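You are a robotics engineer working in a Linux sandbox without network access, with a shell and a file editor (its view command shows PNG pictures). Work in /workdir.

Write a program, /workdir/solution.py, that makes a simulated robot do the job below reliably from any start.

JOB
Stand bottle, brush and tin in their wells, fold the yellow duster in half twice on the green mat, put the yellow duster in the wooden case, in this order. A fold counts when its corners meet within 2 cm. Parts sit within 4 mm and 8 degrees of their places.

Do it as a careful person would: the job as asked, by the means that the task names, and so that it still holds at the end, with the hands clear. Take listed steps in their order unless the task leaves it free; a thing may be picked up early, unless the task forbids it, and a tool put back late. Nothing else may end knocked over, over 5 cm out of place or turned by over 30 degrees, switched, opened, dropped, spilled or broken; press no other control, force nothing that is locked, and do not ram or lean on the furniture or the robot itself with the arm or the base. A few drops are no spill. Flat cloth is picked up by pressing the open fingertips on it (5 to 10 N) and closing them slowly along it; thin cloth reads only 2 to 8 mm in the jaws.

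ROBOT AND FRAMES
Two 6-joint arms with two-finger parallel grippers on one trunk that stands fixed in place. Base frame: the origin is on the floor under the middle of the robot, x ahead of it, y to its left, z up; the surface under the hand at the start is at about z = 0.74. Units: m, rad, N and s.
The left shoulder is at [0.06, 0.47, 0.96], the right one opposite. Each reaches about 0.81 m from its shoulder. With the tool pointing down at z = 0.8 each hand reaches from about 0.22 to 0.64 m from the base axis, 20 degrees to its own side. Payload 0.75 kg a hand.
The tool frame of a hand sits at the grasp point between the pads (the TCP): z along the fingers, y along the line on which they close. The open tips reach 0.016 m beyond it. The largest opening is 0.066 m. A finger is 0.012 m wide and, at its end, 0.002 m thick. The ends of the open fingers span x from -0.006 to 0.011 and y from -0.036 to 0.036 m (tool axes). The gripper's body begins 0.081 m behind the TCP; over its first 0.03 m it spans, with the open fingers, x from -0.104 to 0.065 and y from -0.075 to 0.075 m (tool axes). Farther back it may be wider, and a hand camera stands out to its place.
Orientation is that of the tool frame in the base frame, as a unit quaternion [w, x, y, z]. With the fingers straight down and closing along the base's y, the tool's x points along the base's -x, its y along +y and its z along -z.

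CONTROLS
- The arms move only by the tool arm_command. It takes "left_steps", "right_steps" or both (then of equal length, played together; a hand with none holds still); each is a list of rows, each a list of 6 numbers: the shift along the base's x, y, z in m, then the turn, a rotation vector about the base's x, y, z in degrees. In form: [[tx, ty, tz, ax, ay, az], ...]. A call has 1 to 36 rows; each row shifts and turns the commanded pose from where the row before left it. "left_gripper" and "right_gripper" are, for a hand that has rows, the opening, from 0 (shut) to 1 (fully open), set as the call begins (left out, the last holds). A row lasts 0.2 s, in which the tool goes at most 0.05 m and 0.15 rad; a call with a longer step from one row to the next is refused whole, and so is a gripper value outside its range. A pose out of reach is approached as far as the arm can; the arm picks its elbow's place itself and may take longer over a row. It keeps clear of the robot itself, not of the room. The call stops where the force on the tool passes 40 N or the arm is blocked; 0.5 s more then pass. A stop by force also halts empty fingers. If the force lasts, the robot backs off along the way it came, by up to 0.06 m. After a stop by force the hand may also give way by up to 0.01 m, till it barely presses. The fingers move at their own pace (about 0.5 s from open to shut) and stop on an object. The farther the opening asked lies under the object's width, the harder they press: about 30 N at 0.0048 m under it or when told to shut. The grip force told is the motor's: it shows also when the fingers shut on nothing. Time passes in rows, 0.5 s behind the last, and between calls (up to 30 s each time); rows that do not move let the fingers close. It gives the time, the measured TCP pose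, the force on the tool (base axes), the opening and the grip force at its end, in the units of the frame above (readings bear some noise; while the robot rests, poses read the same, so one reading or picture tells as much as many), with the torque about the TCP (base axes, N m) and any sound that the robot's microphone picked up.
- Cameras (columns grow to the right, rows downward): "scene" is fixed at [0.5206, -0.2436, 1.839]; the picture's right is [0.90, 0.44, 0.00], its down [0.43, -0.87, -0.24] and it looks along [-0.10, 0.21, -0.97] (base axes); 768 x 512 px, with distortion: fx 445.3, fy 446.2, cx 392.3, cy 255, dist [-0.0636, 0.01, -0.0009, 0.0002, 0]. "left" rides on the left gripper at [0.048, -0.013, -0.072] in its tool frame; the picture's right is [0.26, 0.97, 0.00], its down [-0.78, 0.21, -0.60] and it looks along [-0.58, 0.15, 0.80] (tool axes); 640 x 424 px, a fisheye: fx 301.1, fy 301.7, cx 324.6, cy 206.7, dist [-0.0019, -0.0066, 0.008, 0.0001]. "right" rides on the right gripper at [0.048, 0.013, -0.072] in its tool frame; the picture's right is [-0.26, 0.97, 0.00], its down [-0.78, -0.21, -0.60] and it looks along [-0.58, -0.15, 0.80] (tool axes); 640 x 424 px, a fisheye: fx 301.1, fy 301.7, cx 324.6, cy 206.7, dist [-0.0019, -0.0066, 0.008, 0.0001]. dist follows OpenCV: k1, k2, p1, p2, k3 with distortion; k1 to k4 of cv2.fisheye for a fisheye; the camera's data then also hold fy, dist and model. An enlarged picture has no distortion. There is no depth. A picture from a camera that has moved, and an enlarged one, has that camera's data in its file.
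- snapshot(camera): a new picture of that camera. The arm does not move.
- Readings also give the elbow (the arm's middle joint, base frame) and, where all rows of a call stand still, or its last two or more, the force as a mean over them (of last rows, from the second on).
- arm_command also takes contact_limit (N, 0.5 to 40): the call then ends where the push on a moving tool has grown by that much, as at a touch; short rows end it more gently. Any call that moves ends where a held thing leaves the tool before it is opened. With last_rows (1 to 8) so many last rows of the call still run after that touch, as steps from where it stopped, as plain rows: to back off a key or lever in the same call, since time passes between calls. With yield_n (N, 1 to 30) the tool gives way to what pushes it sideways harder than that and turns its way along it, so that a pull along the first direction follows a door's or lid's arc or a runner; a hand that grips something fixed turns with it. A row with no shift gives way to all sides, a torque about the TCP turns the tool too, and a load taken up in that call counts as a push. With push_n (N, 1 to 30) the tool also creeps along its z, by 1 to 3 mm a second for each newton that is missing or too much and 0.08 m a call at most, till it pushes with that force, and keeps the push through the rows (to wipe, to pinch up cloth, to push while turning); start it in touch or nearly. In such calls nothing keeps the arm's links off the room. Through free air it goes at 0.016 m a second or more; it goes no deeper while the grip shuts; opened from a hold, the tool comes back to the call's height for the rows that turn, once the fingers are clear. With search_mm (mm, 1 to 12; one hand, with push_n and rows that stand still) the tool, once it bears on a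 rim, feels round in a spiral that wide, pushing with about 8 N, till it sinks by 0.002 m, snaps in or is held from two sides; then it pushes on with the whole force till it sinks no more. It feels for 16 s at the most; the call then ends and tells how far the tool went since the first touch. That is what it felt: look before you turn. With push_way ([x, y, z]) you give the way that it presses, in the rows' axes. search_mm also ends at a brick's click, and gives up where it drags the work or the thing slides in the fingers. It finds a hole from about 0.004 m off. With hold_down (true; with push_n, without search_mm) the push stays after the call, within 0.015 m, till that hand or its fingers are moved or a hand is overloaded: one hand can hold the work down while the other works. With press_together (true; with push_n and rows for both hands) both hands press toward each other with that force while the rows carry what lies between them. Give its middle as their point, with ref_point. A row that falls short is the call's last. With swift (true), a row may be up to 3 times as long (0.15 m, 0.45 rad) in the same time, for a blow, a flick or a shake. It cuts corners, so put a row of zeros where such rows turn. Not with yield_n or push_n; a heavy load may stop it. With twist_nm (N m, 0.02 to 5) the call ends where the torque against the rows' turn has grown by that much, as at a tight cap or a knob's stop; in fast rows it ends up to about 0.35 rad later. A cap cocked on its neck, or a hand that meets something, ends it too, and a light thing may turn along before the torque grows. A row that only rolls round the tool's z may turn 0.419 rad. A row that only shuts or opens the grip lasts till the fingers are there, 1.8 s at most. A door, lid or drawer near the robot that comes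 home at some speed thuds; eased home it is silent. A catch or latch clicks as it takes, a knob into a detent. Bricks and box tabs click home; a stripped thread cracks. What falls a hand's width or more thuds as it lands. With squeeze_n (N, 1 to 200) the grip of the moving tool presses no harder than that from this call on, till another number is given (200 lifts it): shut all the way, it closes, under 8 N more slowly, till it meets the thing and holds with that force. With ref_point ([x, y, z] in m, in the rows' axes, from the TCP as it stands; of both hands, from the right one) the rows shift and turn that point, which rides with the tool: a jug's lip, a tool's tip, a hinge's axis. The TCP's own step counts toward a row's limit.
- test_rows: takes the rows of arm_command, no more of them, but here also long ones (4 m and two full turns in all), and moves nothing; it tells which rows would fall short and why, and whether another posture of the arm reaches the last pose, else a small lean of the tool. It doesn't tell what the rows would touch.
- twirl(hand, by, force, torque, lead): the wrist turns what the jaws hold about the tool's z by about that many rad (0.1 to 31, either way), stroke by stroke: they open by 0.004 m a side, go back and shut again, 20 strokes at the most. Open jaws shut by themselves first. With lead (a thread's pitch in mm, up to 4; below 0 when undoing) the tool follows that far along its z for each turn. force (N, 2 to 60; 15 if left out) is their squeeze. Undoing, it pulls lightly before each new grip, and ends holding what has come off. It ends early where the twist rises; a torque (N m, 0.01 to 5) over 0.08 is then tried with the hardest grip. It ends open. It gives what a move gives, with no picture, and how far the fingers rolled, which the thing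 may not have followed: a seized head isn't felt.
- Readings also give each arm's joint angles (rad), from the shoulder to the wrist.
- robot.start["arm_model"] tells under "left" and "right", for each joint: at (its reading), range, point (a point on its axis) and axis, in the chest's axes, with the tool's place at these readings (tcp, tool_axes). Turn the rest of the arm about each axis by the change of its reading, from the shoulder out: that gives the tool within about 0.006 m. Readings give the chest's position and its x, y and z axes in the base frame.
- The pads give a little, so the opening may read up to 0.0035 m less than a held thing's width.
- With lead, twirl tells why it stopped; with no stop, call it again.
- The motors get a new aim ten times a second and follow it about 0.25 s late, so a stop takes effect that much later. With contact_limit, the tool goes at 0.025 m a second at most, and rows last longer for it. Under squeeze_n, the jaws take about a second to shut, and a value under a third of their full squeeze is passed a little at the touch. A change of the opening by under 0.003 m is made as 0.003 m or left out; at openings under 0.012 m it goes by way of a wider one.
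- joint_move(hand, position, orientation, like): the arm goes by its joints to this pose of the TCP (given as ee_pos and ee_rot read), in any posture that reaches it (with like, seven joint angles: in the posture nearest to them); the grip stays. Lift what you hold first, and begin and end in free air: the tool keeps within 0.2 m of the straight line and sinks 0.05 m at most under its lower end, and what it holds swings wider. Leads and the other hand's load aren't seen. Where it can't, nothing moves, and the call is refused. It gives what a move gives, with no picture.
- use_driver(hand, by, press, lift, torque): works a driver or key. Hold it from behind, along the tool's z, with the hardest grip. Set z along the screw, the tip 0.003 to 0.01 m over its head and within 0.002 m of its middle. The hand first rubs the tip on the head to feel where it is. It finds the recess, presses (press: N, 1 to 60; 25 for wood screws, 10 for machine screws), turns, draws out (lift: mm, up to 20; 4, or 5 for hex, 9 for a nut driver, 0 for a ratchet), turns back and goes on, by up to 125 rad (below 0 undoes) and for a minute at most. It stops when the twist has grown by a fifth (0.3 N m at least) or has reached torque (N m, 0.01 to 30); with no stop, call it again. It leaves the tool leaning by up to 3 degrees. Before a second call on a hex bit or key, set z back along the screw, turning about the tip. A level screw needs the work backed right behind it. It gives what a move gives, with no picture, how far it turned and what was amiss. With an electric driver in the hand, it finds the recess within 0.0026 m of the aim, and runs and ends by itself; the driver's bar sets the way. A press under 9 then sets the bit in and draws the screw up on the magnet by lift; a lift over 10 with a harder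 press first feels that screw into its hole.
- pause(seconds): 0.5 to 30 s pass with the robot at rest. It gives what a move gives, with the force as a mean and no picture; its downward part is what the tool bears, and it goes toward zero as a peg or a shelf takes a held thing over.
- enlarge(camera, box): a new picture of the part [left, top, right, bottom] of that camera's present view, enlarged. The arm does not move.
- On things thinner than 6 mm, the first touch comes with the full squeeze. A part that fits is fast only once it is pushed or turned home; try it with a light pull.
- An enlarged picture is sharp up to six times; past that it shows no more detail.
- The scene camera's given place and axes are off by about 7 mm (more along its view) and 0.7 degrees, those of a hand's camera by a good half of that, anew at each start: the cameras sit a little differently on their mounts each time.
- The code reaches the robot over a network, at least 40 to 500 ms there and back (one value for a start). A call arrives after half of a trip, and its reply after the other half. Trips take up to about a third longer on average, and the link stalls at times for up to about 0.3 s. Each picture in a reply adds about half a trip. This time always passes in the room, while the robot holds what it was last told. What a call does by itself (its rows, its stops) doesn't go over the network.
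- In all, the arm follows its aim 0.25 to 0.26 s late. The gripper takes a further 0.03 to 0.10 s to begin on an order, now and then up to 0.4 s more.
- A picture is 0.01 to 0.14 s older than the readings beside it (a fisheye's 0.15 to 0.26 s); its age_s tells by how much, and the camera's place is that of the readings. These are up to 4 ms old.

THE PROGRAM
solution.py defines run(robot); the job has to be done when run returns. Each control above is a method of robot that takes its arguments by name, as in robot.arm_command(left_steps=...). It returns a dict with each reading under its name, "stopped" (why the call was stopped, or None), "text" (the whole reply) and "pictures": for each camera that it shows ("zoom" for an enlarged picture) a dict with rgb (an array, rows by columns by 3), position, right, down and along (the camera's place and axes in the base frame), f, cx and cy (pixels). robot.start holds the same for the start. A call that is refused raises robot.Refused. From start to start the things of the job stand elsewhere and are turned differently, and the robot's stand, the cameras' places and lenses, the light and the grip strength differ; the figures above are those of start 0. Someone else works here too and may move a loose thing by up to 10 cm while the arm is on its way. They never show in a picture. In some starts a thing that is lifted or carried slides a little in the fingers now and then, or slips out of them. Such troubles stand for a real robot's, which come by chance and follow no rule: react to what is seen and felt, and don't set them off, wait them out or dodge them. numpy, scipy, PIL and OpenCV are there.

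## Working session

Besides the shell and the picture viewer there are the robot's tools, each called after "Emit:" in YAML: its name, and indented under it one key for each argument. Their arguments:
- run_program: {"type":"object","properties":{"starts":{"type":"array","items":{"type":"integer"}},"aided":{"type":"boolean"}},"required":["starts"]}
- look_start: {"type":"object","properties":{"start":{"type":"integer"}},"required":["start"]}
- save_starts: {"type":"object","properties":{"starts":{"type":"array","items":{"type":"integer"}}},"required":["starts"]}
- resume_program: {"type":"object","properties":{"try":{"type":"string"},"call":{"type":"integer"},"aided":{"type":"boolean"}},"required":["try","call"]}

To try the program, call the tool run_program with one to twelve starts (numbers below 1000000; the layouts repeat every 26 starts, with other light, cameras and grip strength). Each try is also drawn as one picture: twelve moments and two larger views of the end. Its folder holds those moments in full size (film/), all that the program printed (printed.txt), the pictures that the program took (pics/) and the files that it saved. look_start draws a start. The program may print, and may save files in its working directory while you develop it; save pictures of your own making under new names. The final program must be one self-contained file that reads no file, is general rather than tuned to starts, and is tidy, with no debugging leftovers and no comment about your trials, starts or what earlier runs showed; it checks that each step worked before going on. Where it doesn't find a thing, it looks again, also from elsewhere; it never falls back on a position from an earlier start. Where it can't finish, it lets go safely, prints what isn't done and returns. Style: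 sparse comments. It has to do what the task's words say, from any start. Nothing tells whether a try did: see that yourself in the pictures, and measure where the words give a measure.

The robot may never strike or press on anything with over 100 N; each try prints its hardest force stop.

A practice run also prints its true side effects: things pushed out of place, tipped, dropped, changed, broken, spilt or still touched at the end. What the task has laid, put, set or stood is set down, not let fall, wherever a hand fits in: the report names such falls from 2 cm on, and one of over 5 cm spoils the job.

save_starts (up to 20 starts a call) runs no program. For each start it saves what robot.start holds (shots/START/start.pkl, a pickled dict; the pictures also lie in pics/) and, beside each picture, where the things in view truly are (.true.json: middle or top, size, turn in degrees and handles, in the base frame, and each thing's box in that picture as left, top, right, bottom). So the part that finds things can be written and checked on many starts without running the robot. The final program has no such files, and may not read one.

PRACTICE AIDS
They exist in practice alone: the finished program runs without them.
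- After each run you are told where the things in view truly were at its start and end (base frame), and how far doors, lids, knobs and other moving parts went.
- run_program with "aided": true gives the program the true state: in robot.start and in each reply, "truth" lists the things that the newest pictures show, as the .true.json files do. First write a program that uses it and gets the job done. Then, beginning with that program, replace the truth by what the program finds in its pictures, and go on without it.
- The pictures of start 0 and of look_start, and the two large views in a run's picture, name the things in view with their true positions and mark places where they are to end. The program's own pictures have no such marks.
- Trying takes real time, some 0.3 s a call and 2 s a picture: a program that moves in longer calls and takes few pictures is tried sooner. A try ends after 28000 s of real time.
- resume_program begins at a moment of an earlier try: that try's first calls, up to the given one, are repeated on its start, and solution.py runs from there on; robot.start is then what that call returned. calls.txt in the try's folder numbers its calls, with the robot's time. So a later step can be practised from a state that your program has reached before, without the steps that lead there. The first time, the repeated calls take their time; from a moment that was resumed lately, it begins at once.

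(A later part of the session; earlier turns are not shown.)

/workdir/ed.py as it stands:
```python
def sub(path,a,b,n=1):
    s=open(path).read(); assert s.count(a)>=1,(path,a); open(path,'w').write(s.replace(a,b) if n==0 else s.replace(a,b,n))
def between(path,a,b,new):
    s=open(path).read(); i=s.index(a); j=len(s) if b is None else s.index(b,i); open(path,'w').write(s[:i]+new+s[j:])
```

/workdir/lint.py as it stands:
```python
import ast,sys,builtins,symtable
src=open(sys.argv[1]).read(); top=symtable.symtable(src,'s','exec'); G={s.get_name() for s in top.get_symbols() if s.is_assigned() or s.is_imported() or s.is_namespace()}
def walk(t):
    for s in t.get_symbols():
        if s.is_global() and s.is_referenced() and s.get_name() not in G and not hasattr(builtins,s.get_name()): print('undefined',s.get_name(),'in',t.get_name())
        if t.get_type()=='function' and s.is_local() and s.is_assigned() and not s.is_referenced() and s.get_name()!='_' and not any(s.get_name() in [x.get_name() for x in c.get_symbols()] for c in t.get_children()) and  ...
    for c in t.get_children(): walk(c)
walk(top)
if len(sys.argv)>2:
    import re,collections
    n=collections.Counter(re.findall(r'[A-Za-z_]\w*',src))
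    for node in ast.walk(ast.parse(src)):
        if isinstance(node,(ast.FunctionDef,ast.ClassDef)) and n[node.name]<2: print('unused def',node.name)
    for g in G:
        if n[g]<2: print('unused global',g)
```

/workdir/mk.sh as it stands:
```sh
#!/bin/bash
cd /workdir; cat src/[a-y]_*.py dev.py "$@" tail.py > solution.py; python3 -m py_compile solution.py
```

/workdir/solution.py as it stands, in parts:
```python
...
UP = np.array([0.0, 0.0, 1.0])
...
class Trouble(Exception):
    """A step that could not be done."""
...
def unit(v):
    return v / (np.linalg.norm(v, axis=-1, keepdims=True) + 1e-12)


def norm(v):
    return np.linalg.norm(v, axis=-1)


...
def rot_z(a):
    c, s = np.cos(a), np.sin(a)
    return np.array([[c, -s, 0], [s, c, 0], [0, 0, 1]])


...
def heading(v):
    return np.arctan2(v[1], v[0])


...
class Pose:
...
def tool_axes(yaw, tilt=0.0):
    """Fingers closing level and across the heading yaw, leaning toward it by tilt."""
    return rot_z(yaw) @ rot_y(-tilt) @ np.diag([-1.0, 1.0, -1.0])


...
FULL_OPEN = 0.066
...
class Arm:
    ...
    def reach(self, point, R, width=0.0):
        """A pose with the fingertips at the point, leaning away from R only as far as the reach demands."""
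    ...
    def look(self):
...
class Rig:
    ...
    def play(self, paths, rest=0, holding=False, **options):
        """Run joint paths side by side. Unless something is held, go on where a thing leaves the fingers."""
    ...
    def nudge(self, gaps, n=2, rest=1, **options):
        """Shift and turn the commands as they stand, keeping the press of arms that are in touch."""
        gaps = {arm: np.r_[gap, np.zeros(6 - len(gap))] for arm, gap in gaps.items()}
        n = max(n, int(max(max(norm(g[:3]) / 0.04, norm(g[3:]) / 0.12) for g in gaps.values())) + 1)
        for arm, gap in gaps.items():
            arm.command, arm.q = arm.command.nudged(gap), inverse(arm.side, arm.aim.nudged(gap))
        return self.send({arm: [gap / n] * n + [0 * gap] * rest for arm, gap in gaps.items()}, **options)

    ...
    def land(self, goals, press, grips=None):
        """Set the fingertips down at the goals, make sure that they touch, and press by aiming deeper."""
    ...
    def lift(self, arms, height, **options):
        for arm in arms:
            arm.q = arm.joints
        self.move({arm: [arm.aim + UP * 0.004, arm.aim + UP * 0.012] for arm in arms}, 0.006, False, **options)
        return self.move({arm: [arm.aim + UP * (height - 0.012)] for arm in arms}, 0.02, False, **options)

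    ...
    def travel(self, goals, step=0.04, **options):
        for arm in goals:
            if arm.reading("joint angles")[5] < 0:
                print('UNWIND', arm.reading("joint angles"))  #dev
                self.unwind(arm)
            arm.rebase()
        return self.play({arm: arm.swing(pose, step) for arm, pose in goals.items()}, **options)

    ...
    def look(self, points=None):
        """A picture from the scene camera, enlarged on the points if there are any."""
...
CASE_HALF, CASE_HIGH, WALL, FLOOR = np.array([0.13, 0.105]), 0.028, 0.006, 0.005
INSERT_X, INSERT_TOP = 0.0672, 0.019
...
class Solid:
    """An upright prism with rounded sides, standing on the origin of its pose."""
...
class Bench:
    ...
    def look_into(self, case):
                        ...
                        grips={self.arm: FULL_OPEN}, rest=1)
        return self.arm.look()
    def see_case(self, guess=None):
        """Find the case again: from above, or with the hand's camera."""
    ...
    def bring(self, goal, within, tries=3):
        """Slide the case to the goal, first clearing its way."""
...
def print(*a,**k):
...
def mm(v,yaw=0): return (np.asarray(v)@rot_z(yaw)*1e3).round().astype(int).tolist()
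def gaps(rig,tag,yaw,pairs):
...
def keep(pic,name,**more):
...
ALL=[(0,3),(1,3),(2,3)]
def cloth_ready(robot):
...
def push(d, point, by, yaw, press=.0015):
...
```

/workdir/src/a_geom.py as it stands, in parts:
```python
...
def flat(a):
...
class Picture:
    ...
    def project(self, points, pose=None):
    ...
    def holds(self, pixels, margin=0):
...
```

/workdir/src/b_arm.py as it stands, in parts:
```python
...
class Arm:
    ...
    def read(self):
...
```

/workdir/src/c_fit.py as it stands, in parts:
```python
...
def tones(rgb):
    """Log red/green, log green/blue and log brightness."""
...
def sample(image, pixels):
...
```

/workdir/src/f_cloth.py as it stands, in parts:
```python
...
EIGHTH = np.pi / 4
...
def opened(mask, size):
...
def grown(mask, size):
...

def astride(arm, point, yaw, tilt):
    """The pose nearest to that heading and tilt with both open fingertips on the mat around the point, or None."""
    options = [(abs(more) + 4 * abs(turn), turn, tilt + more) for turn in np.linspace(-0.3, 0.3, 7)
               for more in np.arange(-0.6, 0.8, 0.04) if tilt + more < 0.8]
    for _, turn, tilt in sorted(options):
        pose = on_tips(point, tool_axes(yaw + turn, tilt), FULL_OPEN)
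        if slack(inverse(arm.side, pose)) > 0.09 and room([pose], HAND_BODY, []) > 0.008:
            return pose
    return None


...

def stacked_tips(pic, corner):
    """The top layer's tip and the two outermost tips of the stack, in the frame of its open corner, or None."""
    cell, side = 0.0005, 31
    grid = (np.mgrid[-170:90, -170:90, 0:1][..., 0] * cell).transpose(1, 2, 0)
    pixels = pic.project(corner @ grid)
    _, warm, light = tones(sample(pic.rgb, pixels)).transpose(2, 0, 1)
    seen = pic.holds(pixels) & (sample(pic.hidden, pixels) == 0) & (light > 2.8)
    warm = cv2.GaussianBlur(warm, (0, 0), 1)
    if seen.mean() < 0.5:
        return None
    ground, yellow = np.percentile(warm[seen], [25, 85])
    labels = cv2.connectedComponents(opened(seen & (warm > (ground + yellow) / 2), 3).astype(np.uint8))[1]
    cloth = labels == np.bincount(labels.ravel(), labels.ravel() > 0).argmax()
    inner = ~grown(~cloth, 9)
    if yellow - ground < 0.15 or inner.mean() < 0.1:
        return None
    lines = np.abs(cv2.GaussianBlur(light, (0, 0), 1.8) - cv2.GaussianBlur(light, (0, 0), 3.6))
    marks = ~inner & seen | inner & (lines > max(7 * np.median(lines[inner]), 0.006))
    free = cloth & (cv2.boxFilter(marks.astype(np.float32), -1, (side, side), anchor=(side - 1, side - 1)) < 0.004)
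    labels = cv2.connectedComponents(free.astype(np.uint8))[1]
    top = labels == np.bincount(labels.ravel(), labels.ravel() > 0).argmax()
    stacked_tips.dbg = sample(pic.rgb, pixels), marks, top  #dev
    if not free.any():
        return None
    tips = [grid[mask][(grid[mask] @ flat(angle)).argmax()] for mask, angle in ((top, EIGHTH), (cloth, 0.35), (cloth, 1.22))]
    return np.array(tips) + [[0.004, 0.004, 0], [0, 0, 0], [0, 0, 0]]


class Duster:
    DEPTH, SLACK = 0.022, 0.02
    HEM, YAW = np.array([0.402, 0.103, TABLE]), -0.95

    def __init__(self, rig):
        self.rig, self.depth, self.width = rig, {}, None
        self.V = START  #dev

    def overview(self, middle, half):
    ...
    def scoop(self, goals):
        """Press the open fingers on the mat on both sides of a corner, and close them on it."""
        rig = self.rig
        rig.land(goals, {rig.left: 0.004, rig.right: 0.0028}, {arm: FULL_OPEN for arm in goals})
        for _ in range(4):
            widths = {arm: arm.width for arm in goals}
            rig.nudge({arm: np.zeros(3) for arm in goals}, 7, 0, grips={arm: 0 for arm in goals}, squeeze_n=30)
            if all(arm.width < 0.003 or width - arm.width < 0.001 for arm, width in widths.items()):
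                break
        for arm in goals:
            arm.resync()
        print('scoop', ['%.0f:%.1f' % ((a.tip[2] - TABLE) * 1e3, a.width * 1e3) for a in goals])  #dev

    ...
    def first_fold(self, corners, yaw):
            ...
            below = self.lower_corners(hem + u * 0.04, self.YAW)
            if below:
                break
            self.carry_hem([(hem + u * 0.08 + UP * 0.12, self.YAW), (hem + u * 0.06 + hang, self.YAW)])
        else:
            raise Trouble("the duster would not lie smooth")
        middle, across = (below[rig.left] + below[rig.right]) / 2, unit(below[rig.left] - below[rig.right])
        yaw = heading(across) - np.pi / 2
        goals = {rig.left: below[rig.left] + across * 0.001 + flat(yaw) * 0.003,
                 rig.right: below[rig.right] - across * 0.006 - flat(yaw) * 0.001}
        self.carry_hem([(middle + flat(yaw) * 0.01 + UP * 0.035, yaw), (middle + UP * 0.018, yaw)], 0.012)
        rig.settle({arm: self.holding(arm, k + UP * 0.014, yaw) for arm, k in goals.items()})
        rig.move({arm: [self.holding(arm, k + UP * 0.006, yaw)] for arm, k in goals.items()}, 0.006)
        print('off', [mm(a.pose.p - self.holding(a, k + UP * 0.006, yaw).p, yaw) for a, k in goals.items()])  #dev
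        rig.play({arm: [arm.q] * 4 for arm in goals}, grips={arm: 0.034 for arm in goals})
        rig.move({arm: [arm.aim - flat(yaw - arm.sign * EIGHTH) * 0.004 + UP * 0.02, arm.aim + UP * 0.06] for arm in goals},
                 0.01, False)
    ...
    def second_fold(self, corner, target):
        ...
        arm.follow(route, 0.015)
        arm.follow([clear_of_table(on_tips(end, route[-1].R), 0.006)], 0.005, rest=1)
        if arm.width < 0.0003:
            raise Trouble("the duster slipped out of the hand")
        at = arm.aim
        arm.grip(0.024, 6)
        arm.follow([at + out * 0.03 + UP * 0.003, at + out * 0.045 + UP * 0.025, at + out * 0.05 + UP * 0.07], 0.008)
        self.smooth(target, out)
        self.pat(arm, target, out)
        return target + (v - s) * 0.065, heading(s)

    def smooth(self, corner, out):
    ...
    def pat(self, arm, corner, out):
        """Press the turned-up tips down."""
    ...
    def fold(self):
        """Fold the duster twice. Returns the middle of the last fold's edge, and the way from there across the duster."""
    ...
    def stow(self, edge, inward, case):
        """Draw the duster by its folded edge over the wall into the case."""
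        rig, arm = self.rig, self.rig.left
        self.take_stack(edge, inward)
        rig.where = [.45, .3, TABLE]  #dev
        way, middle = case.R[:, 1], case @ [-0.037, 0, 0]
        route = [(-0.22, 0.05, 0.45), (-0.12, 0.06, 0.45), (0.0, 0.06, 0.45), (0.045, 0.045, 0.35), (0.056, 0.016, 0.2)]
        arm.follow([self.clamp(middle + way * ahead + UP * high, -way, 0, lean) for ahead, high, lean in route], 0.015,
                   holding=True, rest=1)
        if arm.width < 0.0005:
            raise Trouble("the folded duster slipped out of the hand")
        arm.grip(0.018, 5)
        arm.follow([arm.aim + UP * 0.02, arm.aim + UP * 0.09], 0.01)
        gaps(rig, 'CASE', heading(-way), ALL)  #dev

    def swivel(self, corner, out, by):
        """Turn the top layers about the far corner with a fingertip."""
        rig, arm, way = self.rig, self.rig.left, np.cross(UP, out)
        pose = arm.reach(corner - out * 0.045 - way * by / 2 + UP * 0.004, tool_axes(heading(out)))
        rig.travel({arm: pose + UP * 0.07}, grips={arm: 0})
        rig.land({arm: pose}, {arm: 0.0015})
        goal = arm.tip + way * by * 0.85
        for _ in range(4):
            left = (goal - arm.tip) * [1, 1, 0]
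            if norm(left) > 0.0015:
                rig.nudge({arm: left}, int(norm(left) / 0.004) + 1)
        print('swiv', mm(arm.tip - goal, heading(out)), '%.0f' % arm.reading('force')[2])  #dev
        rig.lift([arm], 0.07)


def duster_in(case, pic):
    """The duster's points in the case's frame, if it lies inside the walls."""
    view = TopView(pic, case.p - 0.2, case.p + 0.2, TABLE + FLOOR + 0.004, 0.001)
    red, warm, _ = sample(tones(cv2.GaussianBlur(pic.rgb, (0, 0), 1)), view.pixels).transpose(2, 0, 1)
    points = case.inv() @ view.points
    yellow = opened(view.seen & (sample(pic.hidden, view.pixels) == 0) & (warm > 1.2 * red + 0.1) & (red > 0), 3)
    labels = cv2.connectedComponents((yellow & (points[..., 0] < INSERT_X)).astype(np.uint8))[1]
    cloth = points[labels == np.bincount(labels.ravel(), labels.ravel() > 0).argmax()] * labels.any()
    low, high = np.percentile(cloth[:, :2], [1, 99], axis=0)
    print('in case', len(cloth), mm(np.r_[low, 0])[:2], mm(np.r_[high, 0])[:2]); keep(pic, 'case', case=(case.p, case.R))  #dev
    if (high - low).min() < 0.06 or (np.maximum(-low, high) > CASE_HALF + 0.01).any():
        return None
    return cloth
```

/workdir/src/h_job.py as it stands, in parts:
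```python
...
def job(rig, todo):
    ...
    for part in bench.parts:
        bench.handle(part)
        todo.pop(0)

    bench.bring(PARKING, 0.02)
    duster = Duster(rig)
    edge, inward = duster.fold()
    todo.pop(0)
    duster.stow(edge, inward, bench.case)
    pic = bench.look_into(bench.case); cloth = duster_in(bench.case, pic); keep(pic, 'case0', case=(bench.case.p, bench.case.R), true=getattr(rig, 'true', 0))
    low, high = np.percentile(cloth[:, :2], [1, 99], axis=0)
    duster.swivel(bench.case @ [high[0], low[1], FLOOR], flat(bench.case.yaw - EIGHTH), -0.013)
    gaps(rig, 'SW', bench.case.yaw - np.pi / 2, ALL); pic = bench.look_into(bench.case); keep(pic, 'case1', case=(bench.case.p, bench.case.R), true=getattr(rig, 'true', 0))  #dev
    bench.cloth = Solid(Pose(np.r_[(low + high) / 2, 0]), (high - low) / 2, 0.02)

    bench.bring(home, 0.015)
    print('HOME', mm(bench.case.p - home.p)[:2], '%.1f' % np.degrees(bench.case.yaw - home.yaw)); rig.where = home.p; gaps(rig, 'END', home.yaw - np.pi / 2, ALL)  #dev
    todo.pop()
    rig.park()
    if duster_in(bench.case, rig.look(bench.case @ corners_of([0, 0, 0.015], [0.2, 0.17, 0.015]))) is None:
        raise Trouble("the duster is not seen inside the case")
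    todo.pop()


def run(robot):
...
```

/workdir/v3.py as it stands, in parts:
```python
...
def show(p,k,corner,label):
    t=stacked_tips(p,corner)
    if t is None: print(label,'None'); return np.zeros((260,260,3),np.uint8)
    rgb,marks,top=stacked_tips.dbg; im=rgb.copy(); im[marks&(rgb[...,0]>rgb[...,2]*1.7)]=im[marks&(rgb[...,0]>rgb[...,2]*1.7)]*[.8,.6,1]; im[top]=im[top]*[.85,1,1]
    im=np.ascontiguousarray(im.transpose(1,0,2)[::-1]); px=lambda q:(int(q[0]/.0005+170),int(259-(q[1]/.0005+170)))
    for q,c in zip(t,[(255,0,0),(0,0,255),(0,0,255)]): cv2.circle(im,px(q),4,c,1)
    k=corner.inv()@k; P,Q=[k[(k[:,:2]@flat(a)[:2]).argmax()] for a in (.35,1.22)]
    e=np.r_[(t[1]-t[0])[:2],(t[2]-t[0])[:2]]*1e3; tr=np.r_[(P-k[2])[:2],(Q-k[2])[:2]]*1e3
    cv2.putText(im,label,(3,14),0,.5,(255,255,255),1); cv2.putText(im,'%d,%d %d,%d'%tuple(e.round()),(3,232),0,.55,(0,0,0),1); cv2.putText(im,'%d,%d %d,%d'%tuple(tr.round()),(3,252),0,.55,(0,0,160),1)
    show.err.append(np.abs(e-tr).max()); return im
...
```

View /workdir/v/a.png

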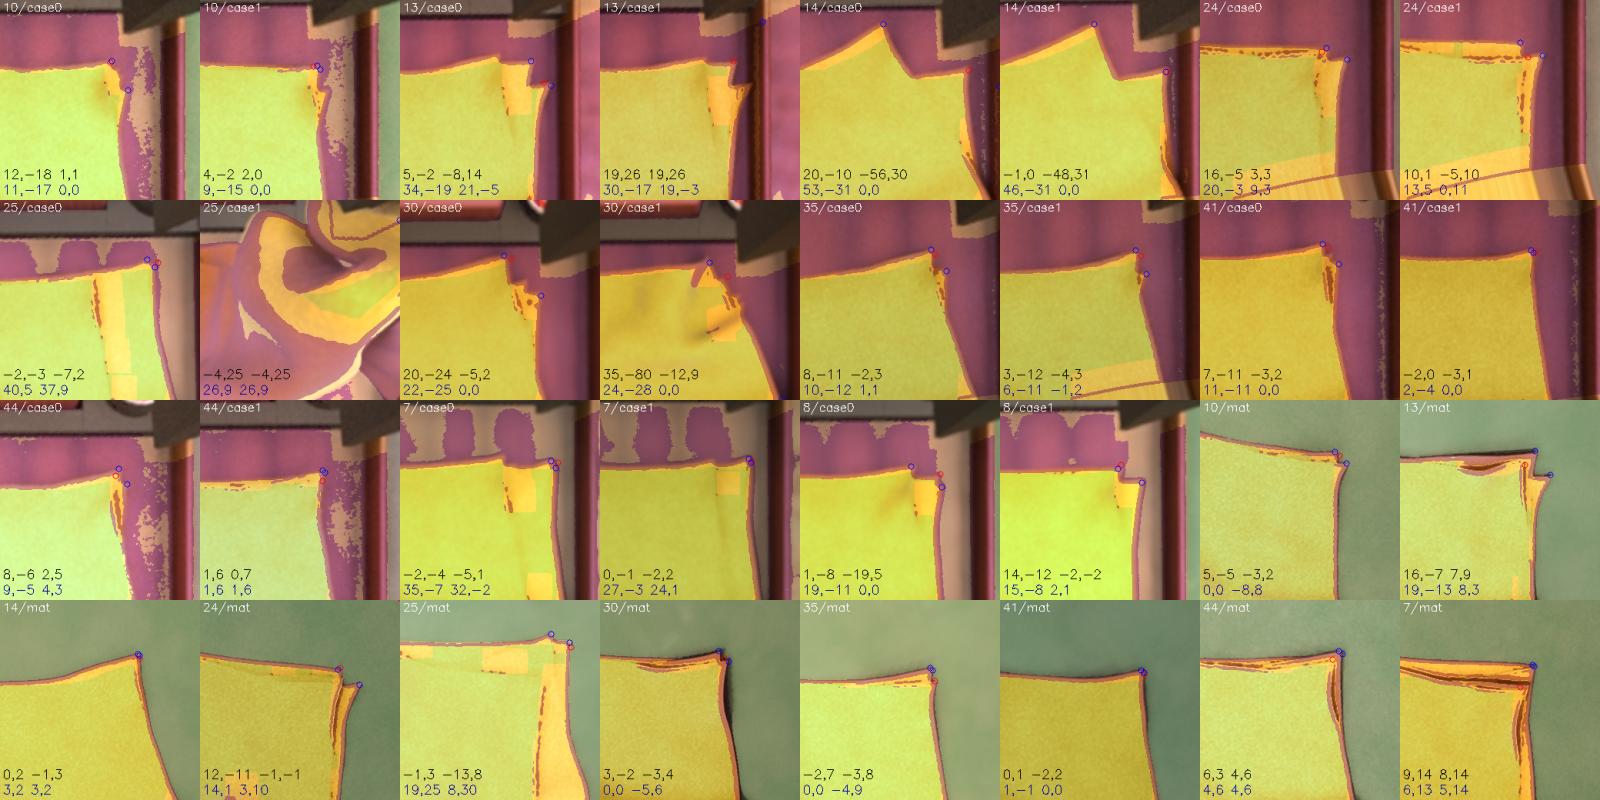

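```bash
cd /workdir; python3 - <<'E'
from ed import *
s=open('src/f_cloth.py').read()
a=s.index('def stacked_tips'); b=s.index('class Duster:')
s=s[:a]+'''def stacked_tips(pic, corner):
    """The top layer's tip and the two outermost tips of the stack, in the frame of its open corner, or None."""
    grid = np.mgrid[-190:90, -190:90, 0:1][..., 0].transpose(1, 2, 0) * 0.0005
    pixels = pic.project(corner @ grid)
    red, warm, light = tones(sample(pic.rgb, pixels)).transpose(2, 0, 1)
    seen = pic.holds(pixels) & (sample(pic.hidden, pixels) == 0) & (light > 2.8)
    if seen.mean() < 0.4:
        return None
    yellow = cv2.GaussianBlur(warm - red.clip(0), (0, 0), 1)
    low, high = np.percentile(yellow[seen], [25, 85])
    cloth = largest(opened(seen & (yellow > (low + high) / 2), 3))
    inner = ~grown(~cloth, 7)
    if high - low < 0.15 or inner.mean() < 0.1:
        return None

    def blurred(across, along):
        sums = [cv2.GaussianBlur(np.float32(image * inner), (0, 0), across, sigmaY=along) for image in (light, 1)]
        return sums[0] / (sums[1] + 1e-6)

    lines = np.maximum(abs(blurred(1.5, 5) - blurred(3.5, 5)), abs(blurred(5, 1.5) - blurred(5, 3.5)))
    marks = seen & ~cloth | inner & (lines > max(4.5 * np.median(lines[inner]), 0.004))
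    wedge = cv2.fillPoly(np.zeros((111, 111), np.float32), [np.int32([[110, 110], [0, 85], [85, 0]])], 1)
    top = cloth & (cv2.filter2D(np.float32(marks), -1, wedge, anchor=(110, 110), borderType=cv2.BORDER_CONSTANT) < 6)
    stacked_tips.dbg = sample(pic.rgb, pixels), marks, top  #dev
    if not top.any():
        return None
    return np.array([grid[mask][(grid[mask] @ flat(way)).argmax()] for mask, way in ((top, 1.0), (cloth, 0.35), (cloth, 1.22))])


'''+s[b:]
s=s.replace('''def astride(arm''','''def largest(mask):
    labels = cv2.connectedComponents(mask.astype(np.uint8))[1]
    return mask & (labels == np.bincount(labels.ravel(), labels.ravel() > 0).argmax())


def astride(arm''')
open('src/f_cloth.py','w').write(s)
E
sed -i 's/+170/+190/g; s/259-/279-/; s/260,260/280,280/; s/232/252/; s/(3,252),0,.55,(0,0,160)/(3,272),0,.55,(0,0,160)/' v3.py; sed -i 's/im\[marks&(rgb\[...,0\]>rgb\[...,2\]\*1.7)\]=im\[marks&(rgb\[...,0\]>rgb\[...,2\]\*1.7)\]\*\[.8,.6,1\]/im[marks]=im[marks]*[.8,.7,1]/' v3.py; python3 v3.py
```

```text
25/case1 None
[ 2. 13.  1.  4. 54. 46.  1.  3.  3.  3. 59.  2.  3.  3.  2.  4.  2.  2.  3.  1.  3.  3.  9.  3.  3.  5.  2.  8.  2.  5.  5.]
```

View /workdir/v/a.png

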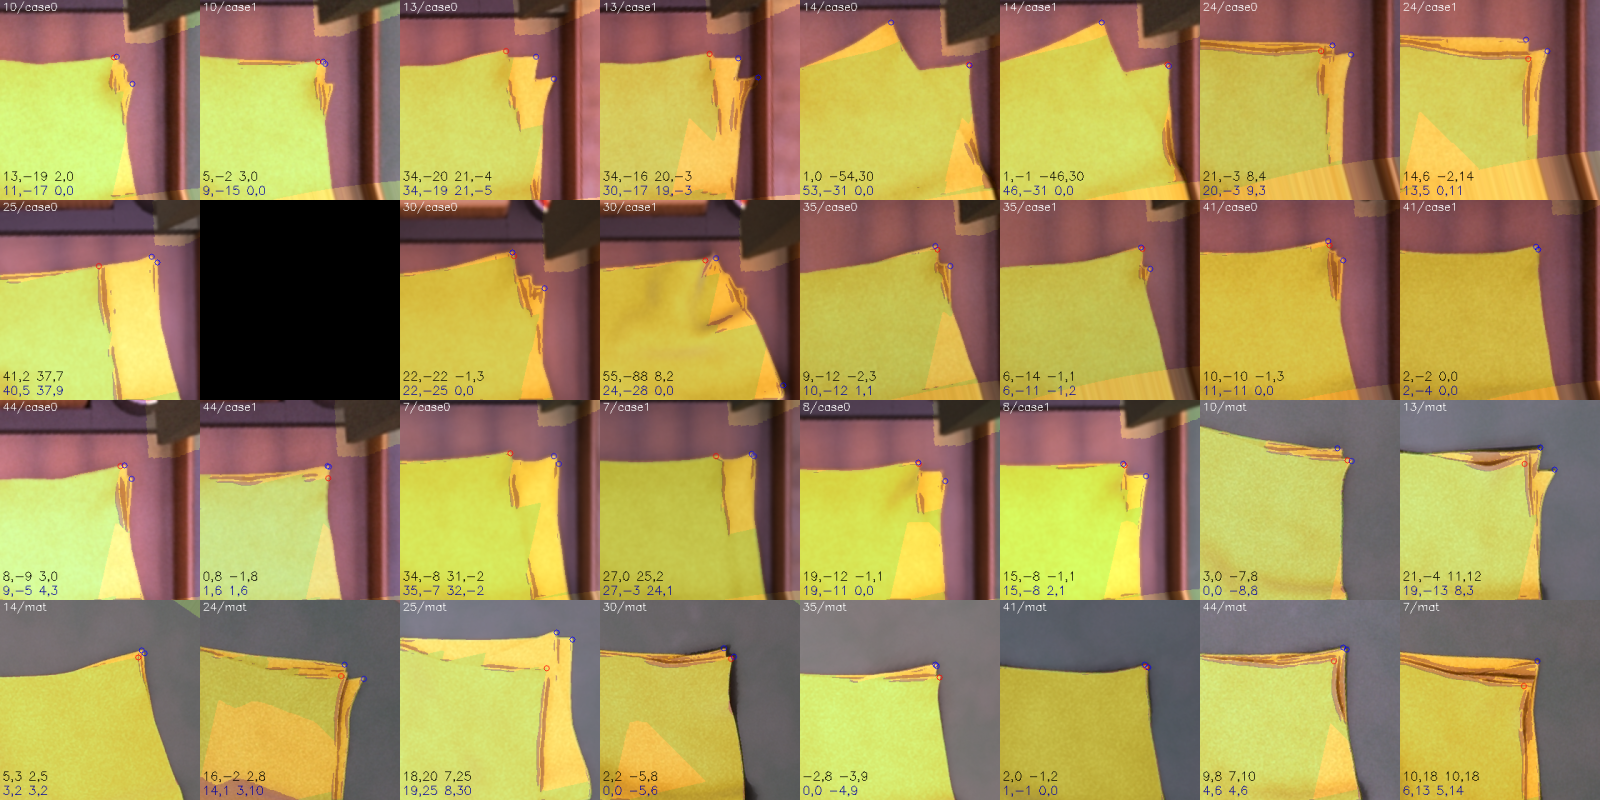

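```bash
cd /workdir; python3 - <<'E'
s=open('src/f_cloth.py').read()
a=s.index("    if not top.any():"); b=s.index('class Duster:')
s=s[:a]+'''    sharp = cloth & ~grown(~seen, 21) & (cv2.GaussianBlur(np.float32(cloth), (0, 0), 4) < 0.37)
    if not (top.any() and sharp.any()):
        return None
    return np.array([grid[mask][(grid[mask] @ flat(way)).argmax()] for mask, way in ((top, 1.15), (sharp, 0.2), (sharp, 1.37))])


'''+s[b:]
a=s.index("    def swivel("); b=s.index("def duster_in")
s=s[:a]+'''    def push(self, point, by, yaw):
        """Slide the top layers along with the fingertips."""
        rig, arm, width = self.rig, self.rig.left, 0.014
        pose = arm.reach(point, tool_axes(yaw), width)
        rig.land({arm: pose}, {arm: 0.0012}, {arm: width})
        goal = arm.tip + by
        for _ in range(3):
            left = (goal - arm.tip) * [1, 1, 0]
            if norm(left) > 0.002:
                rig.nudge({arm: left}, int(norm(left) / 0.004) + 1)
        rig.lift([arm], 0.03)

    def align(self, corner):
        """Bring the top tip over the others at the open corner. Returns how far the tips are seen to lie apart."""
        rig, arm, inward = self.rig, self.rig.left, corner.yaw - 3 * EIGHTH
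        spread = np.inf
        for pushes_left in range(4, -1, -1):
            rig.travel({arm: arm.reach(corner @ [-0.03, -0.03, 0.06], tool_axes(inward, -0.25))}, grips={arm: FULL_OPEN}, rest=1)
            pic = arm.look()
            tips = stacked_tips(pic, corner)
            rig.where = corner.p; gaps(rig, 'AL', corner.yaw, ALL); self.n = getattr(self, 'n', 0) + 1; keep(pic, f'al{self.n}', true=getattr(rig, 'true', 0), corner=(corner.p, corner.R))  #dev
            if tips is None:
                print('tips None')  #dev
                corner = corner + corner.R @ [-0.01, -0.01, 0]
                continue
            top, spread = tips[0], norm(tips[:, None] - tips).max()
            print('tips', mm(top)[:2], mm(tips[1] - top)[:2], mm(tips[2] - top)[:2])  #dev
            if spread < 0.013 or not pushes_left:
                break
            far, near = sorted(tips[1:] - top, key=norm, reverse=True)
            by = far - unit(far) * 0.007 if norm(near) < 0.006 else (far + near) / 2 * 0.75
            if norm(by) < 0.005:
                break
            by *= min(1, 0.022 / norm(by))
            self.push(corner @ (top - [0.027, 0.027, 0.003]), corner.R @ by, inward)
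            corner = corner + corner.R @ (top + by)
        return spread


'''+s[b:]
s=s.replace('''        self.pat(arm, target, out)
''','''        self.pat(arm, target, out)
        self.align(Pose(target + UP * 0.004, rot_z(heading(s))))
''')
s=s.replace('''for arm in goals},
                 0.01, False)
        gaps(rig, 'e1\'''','''for arm in goals},
                 0.01, False)
        rig.play({arm: [arm.q] * 3 for arm in goals}, grips={arm: FULL_OPEN for arm in goals})
        gaps(rig, 'e1\'''')
s=s.replace("rig.left: below[rig.left] + across * 0.001 + flat(yaw) * 0.003","rig.left: below[rig.left] - across * 0.001 + flat(yaw) * 0.002")
s=s.replace('''    labels = cv2.connectedComponents((yellow & (points[..., 0] < INSERT_X)).astype(np.uint8))[1]
    cloth = points[labels == np.bincount(labels.ravel(), labels.ravel() > 0).argmax()] * labels.any()
''','''    cloth = points[largest(yellow & (points[..., 0] < INSERT_X))]
    if len(cloth) < 4000:
        return None
''')
s=s.replace('''        gaps(rig, 'CASE', heading(-way), ALL)  #dev
''','''        return self.align(case @ Pose([0.03, -0.07, FLOOR + 0.004], rot_z(-np.pi / 2)))
''')
open('src/f_cloth.py','w').write(s)
s=open('src/h_job.py').read()
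a=s.index("    duster.stow("); b=s.index("    bench.bring(home")
s=s[:a]+'''    spread = duster.stow(edge, inward, bench.case)
    cloth = duster_in(bench.case, bench.look_into(bench.case))
    if cloth is not None:
        low, high = np.percentile(cloth[:, :2], [1, 99], axis=0)
        bench.cloth = Solid(Pose(np.r_[(low + high) / 2, 0]), (high - low) / 2, 0.02)

'''+s[b:]
s=s.replace('''    todo.pop()


def run''','''    todo.pop()
    if spread > 0.02:
        todo.append("make the folded duster's corners meet within 2 cm")
        raise Trouble("the duster's layers would not slide together")


def run''')
open('src/h_job.py','w').write(s)
E
python3 v3.py
cat > x4.py <<'E'
def run(robot):
    rig,b=cloth_ready(robot); d=Duster(rig); b.see_case()
    edge, inward = d.fold(); print('spread %.0f' % (1e3 * d.stow(edge, inward, b.case)))
E
./mk.sh x4.py; python3 lint.py solution.py
```

```text
14/case1 None
25/case0 None
25/case1 None
35/case0 None
41/case1 None
44/case0 None
7/case0 None
25/mat None
[ 2. 16. 22.  3. 54. 11. 13. 14. 29. 16. 13.  2.  4. 19. 15.  7.  9.  3. 12.  2.  8.  2.  5.  5.]
```

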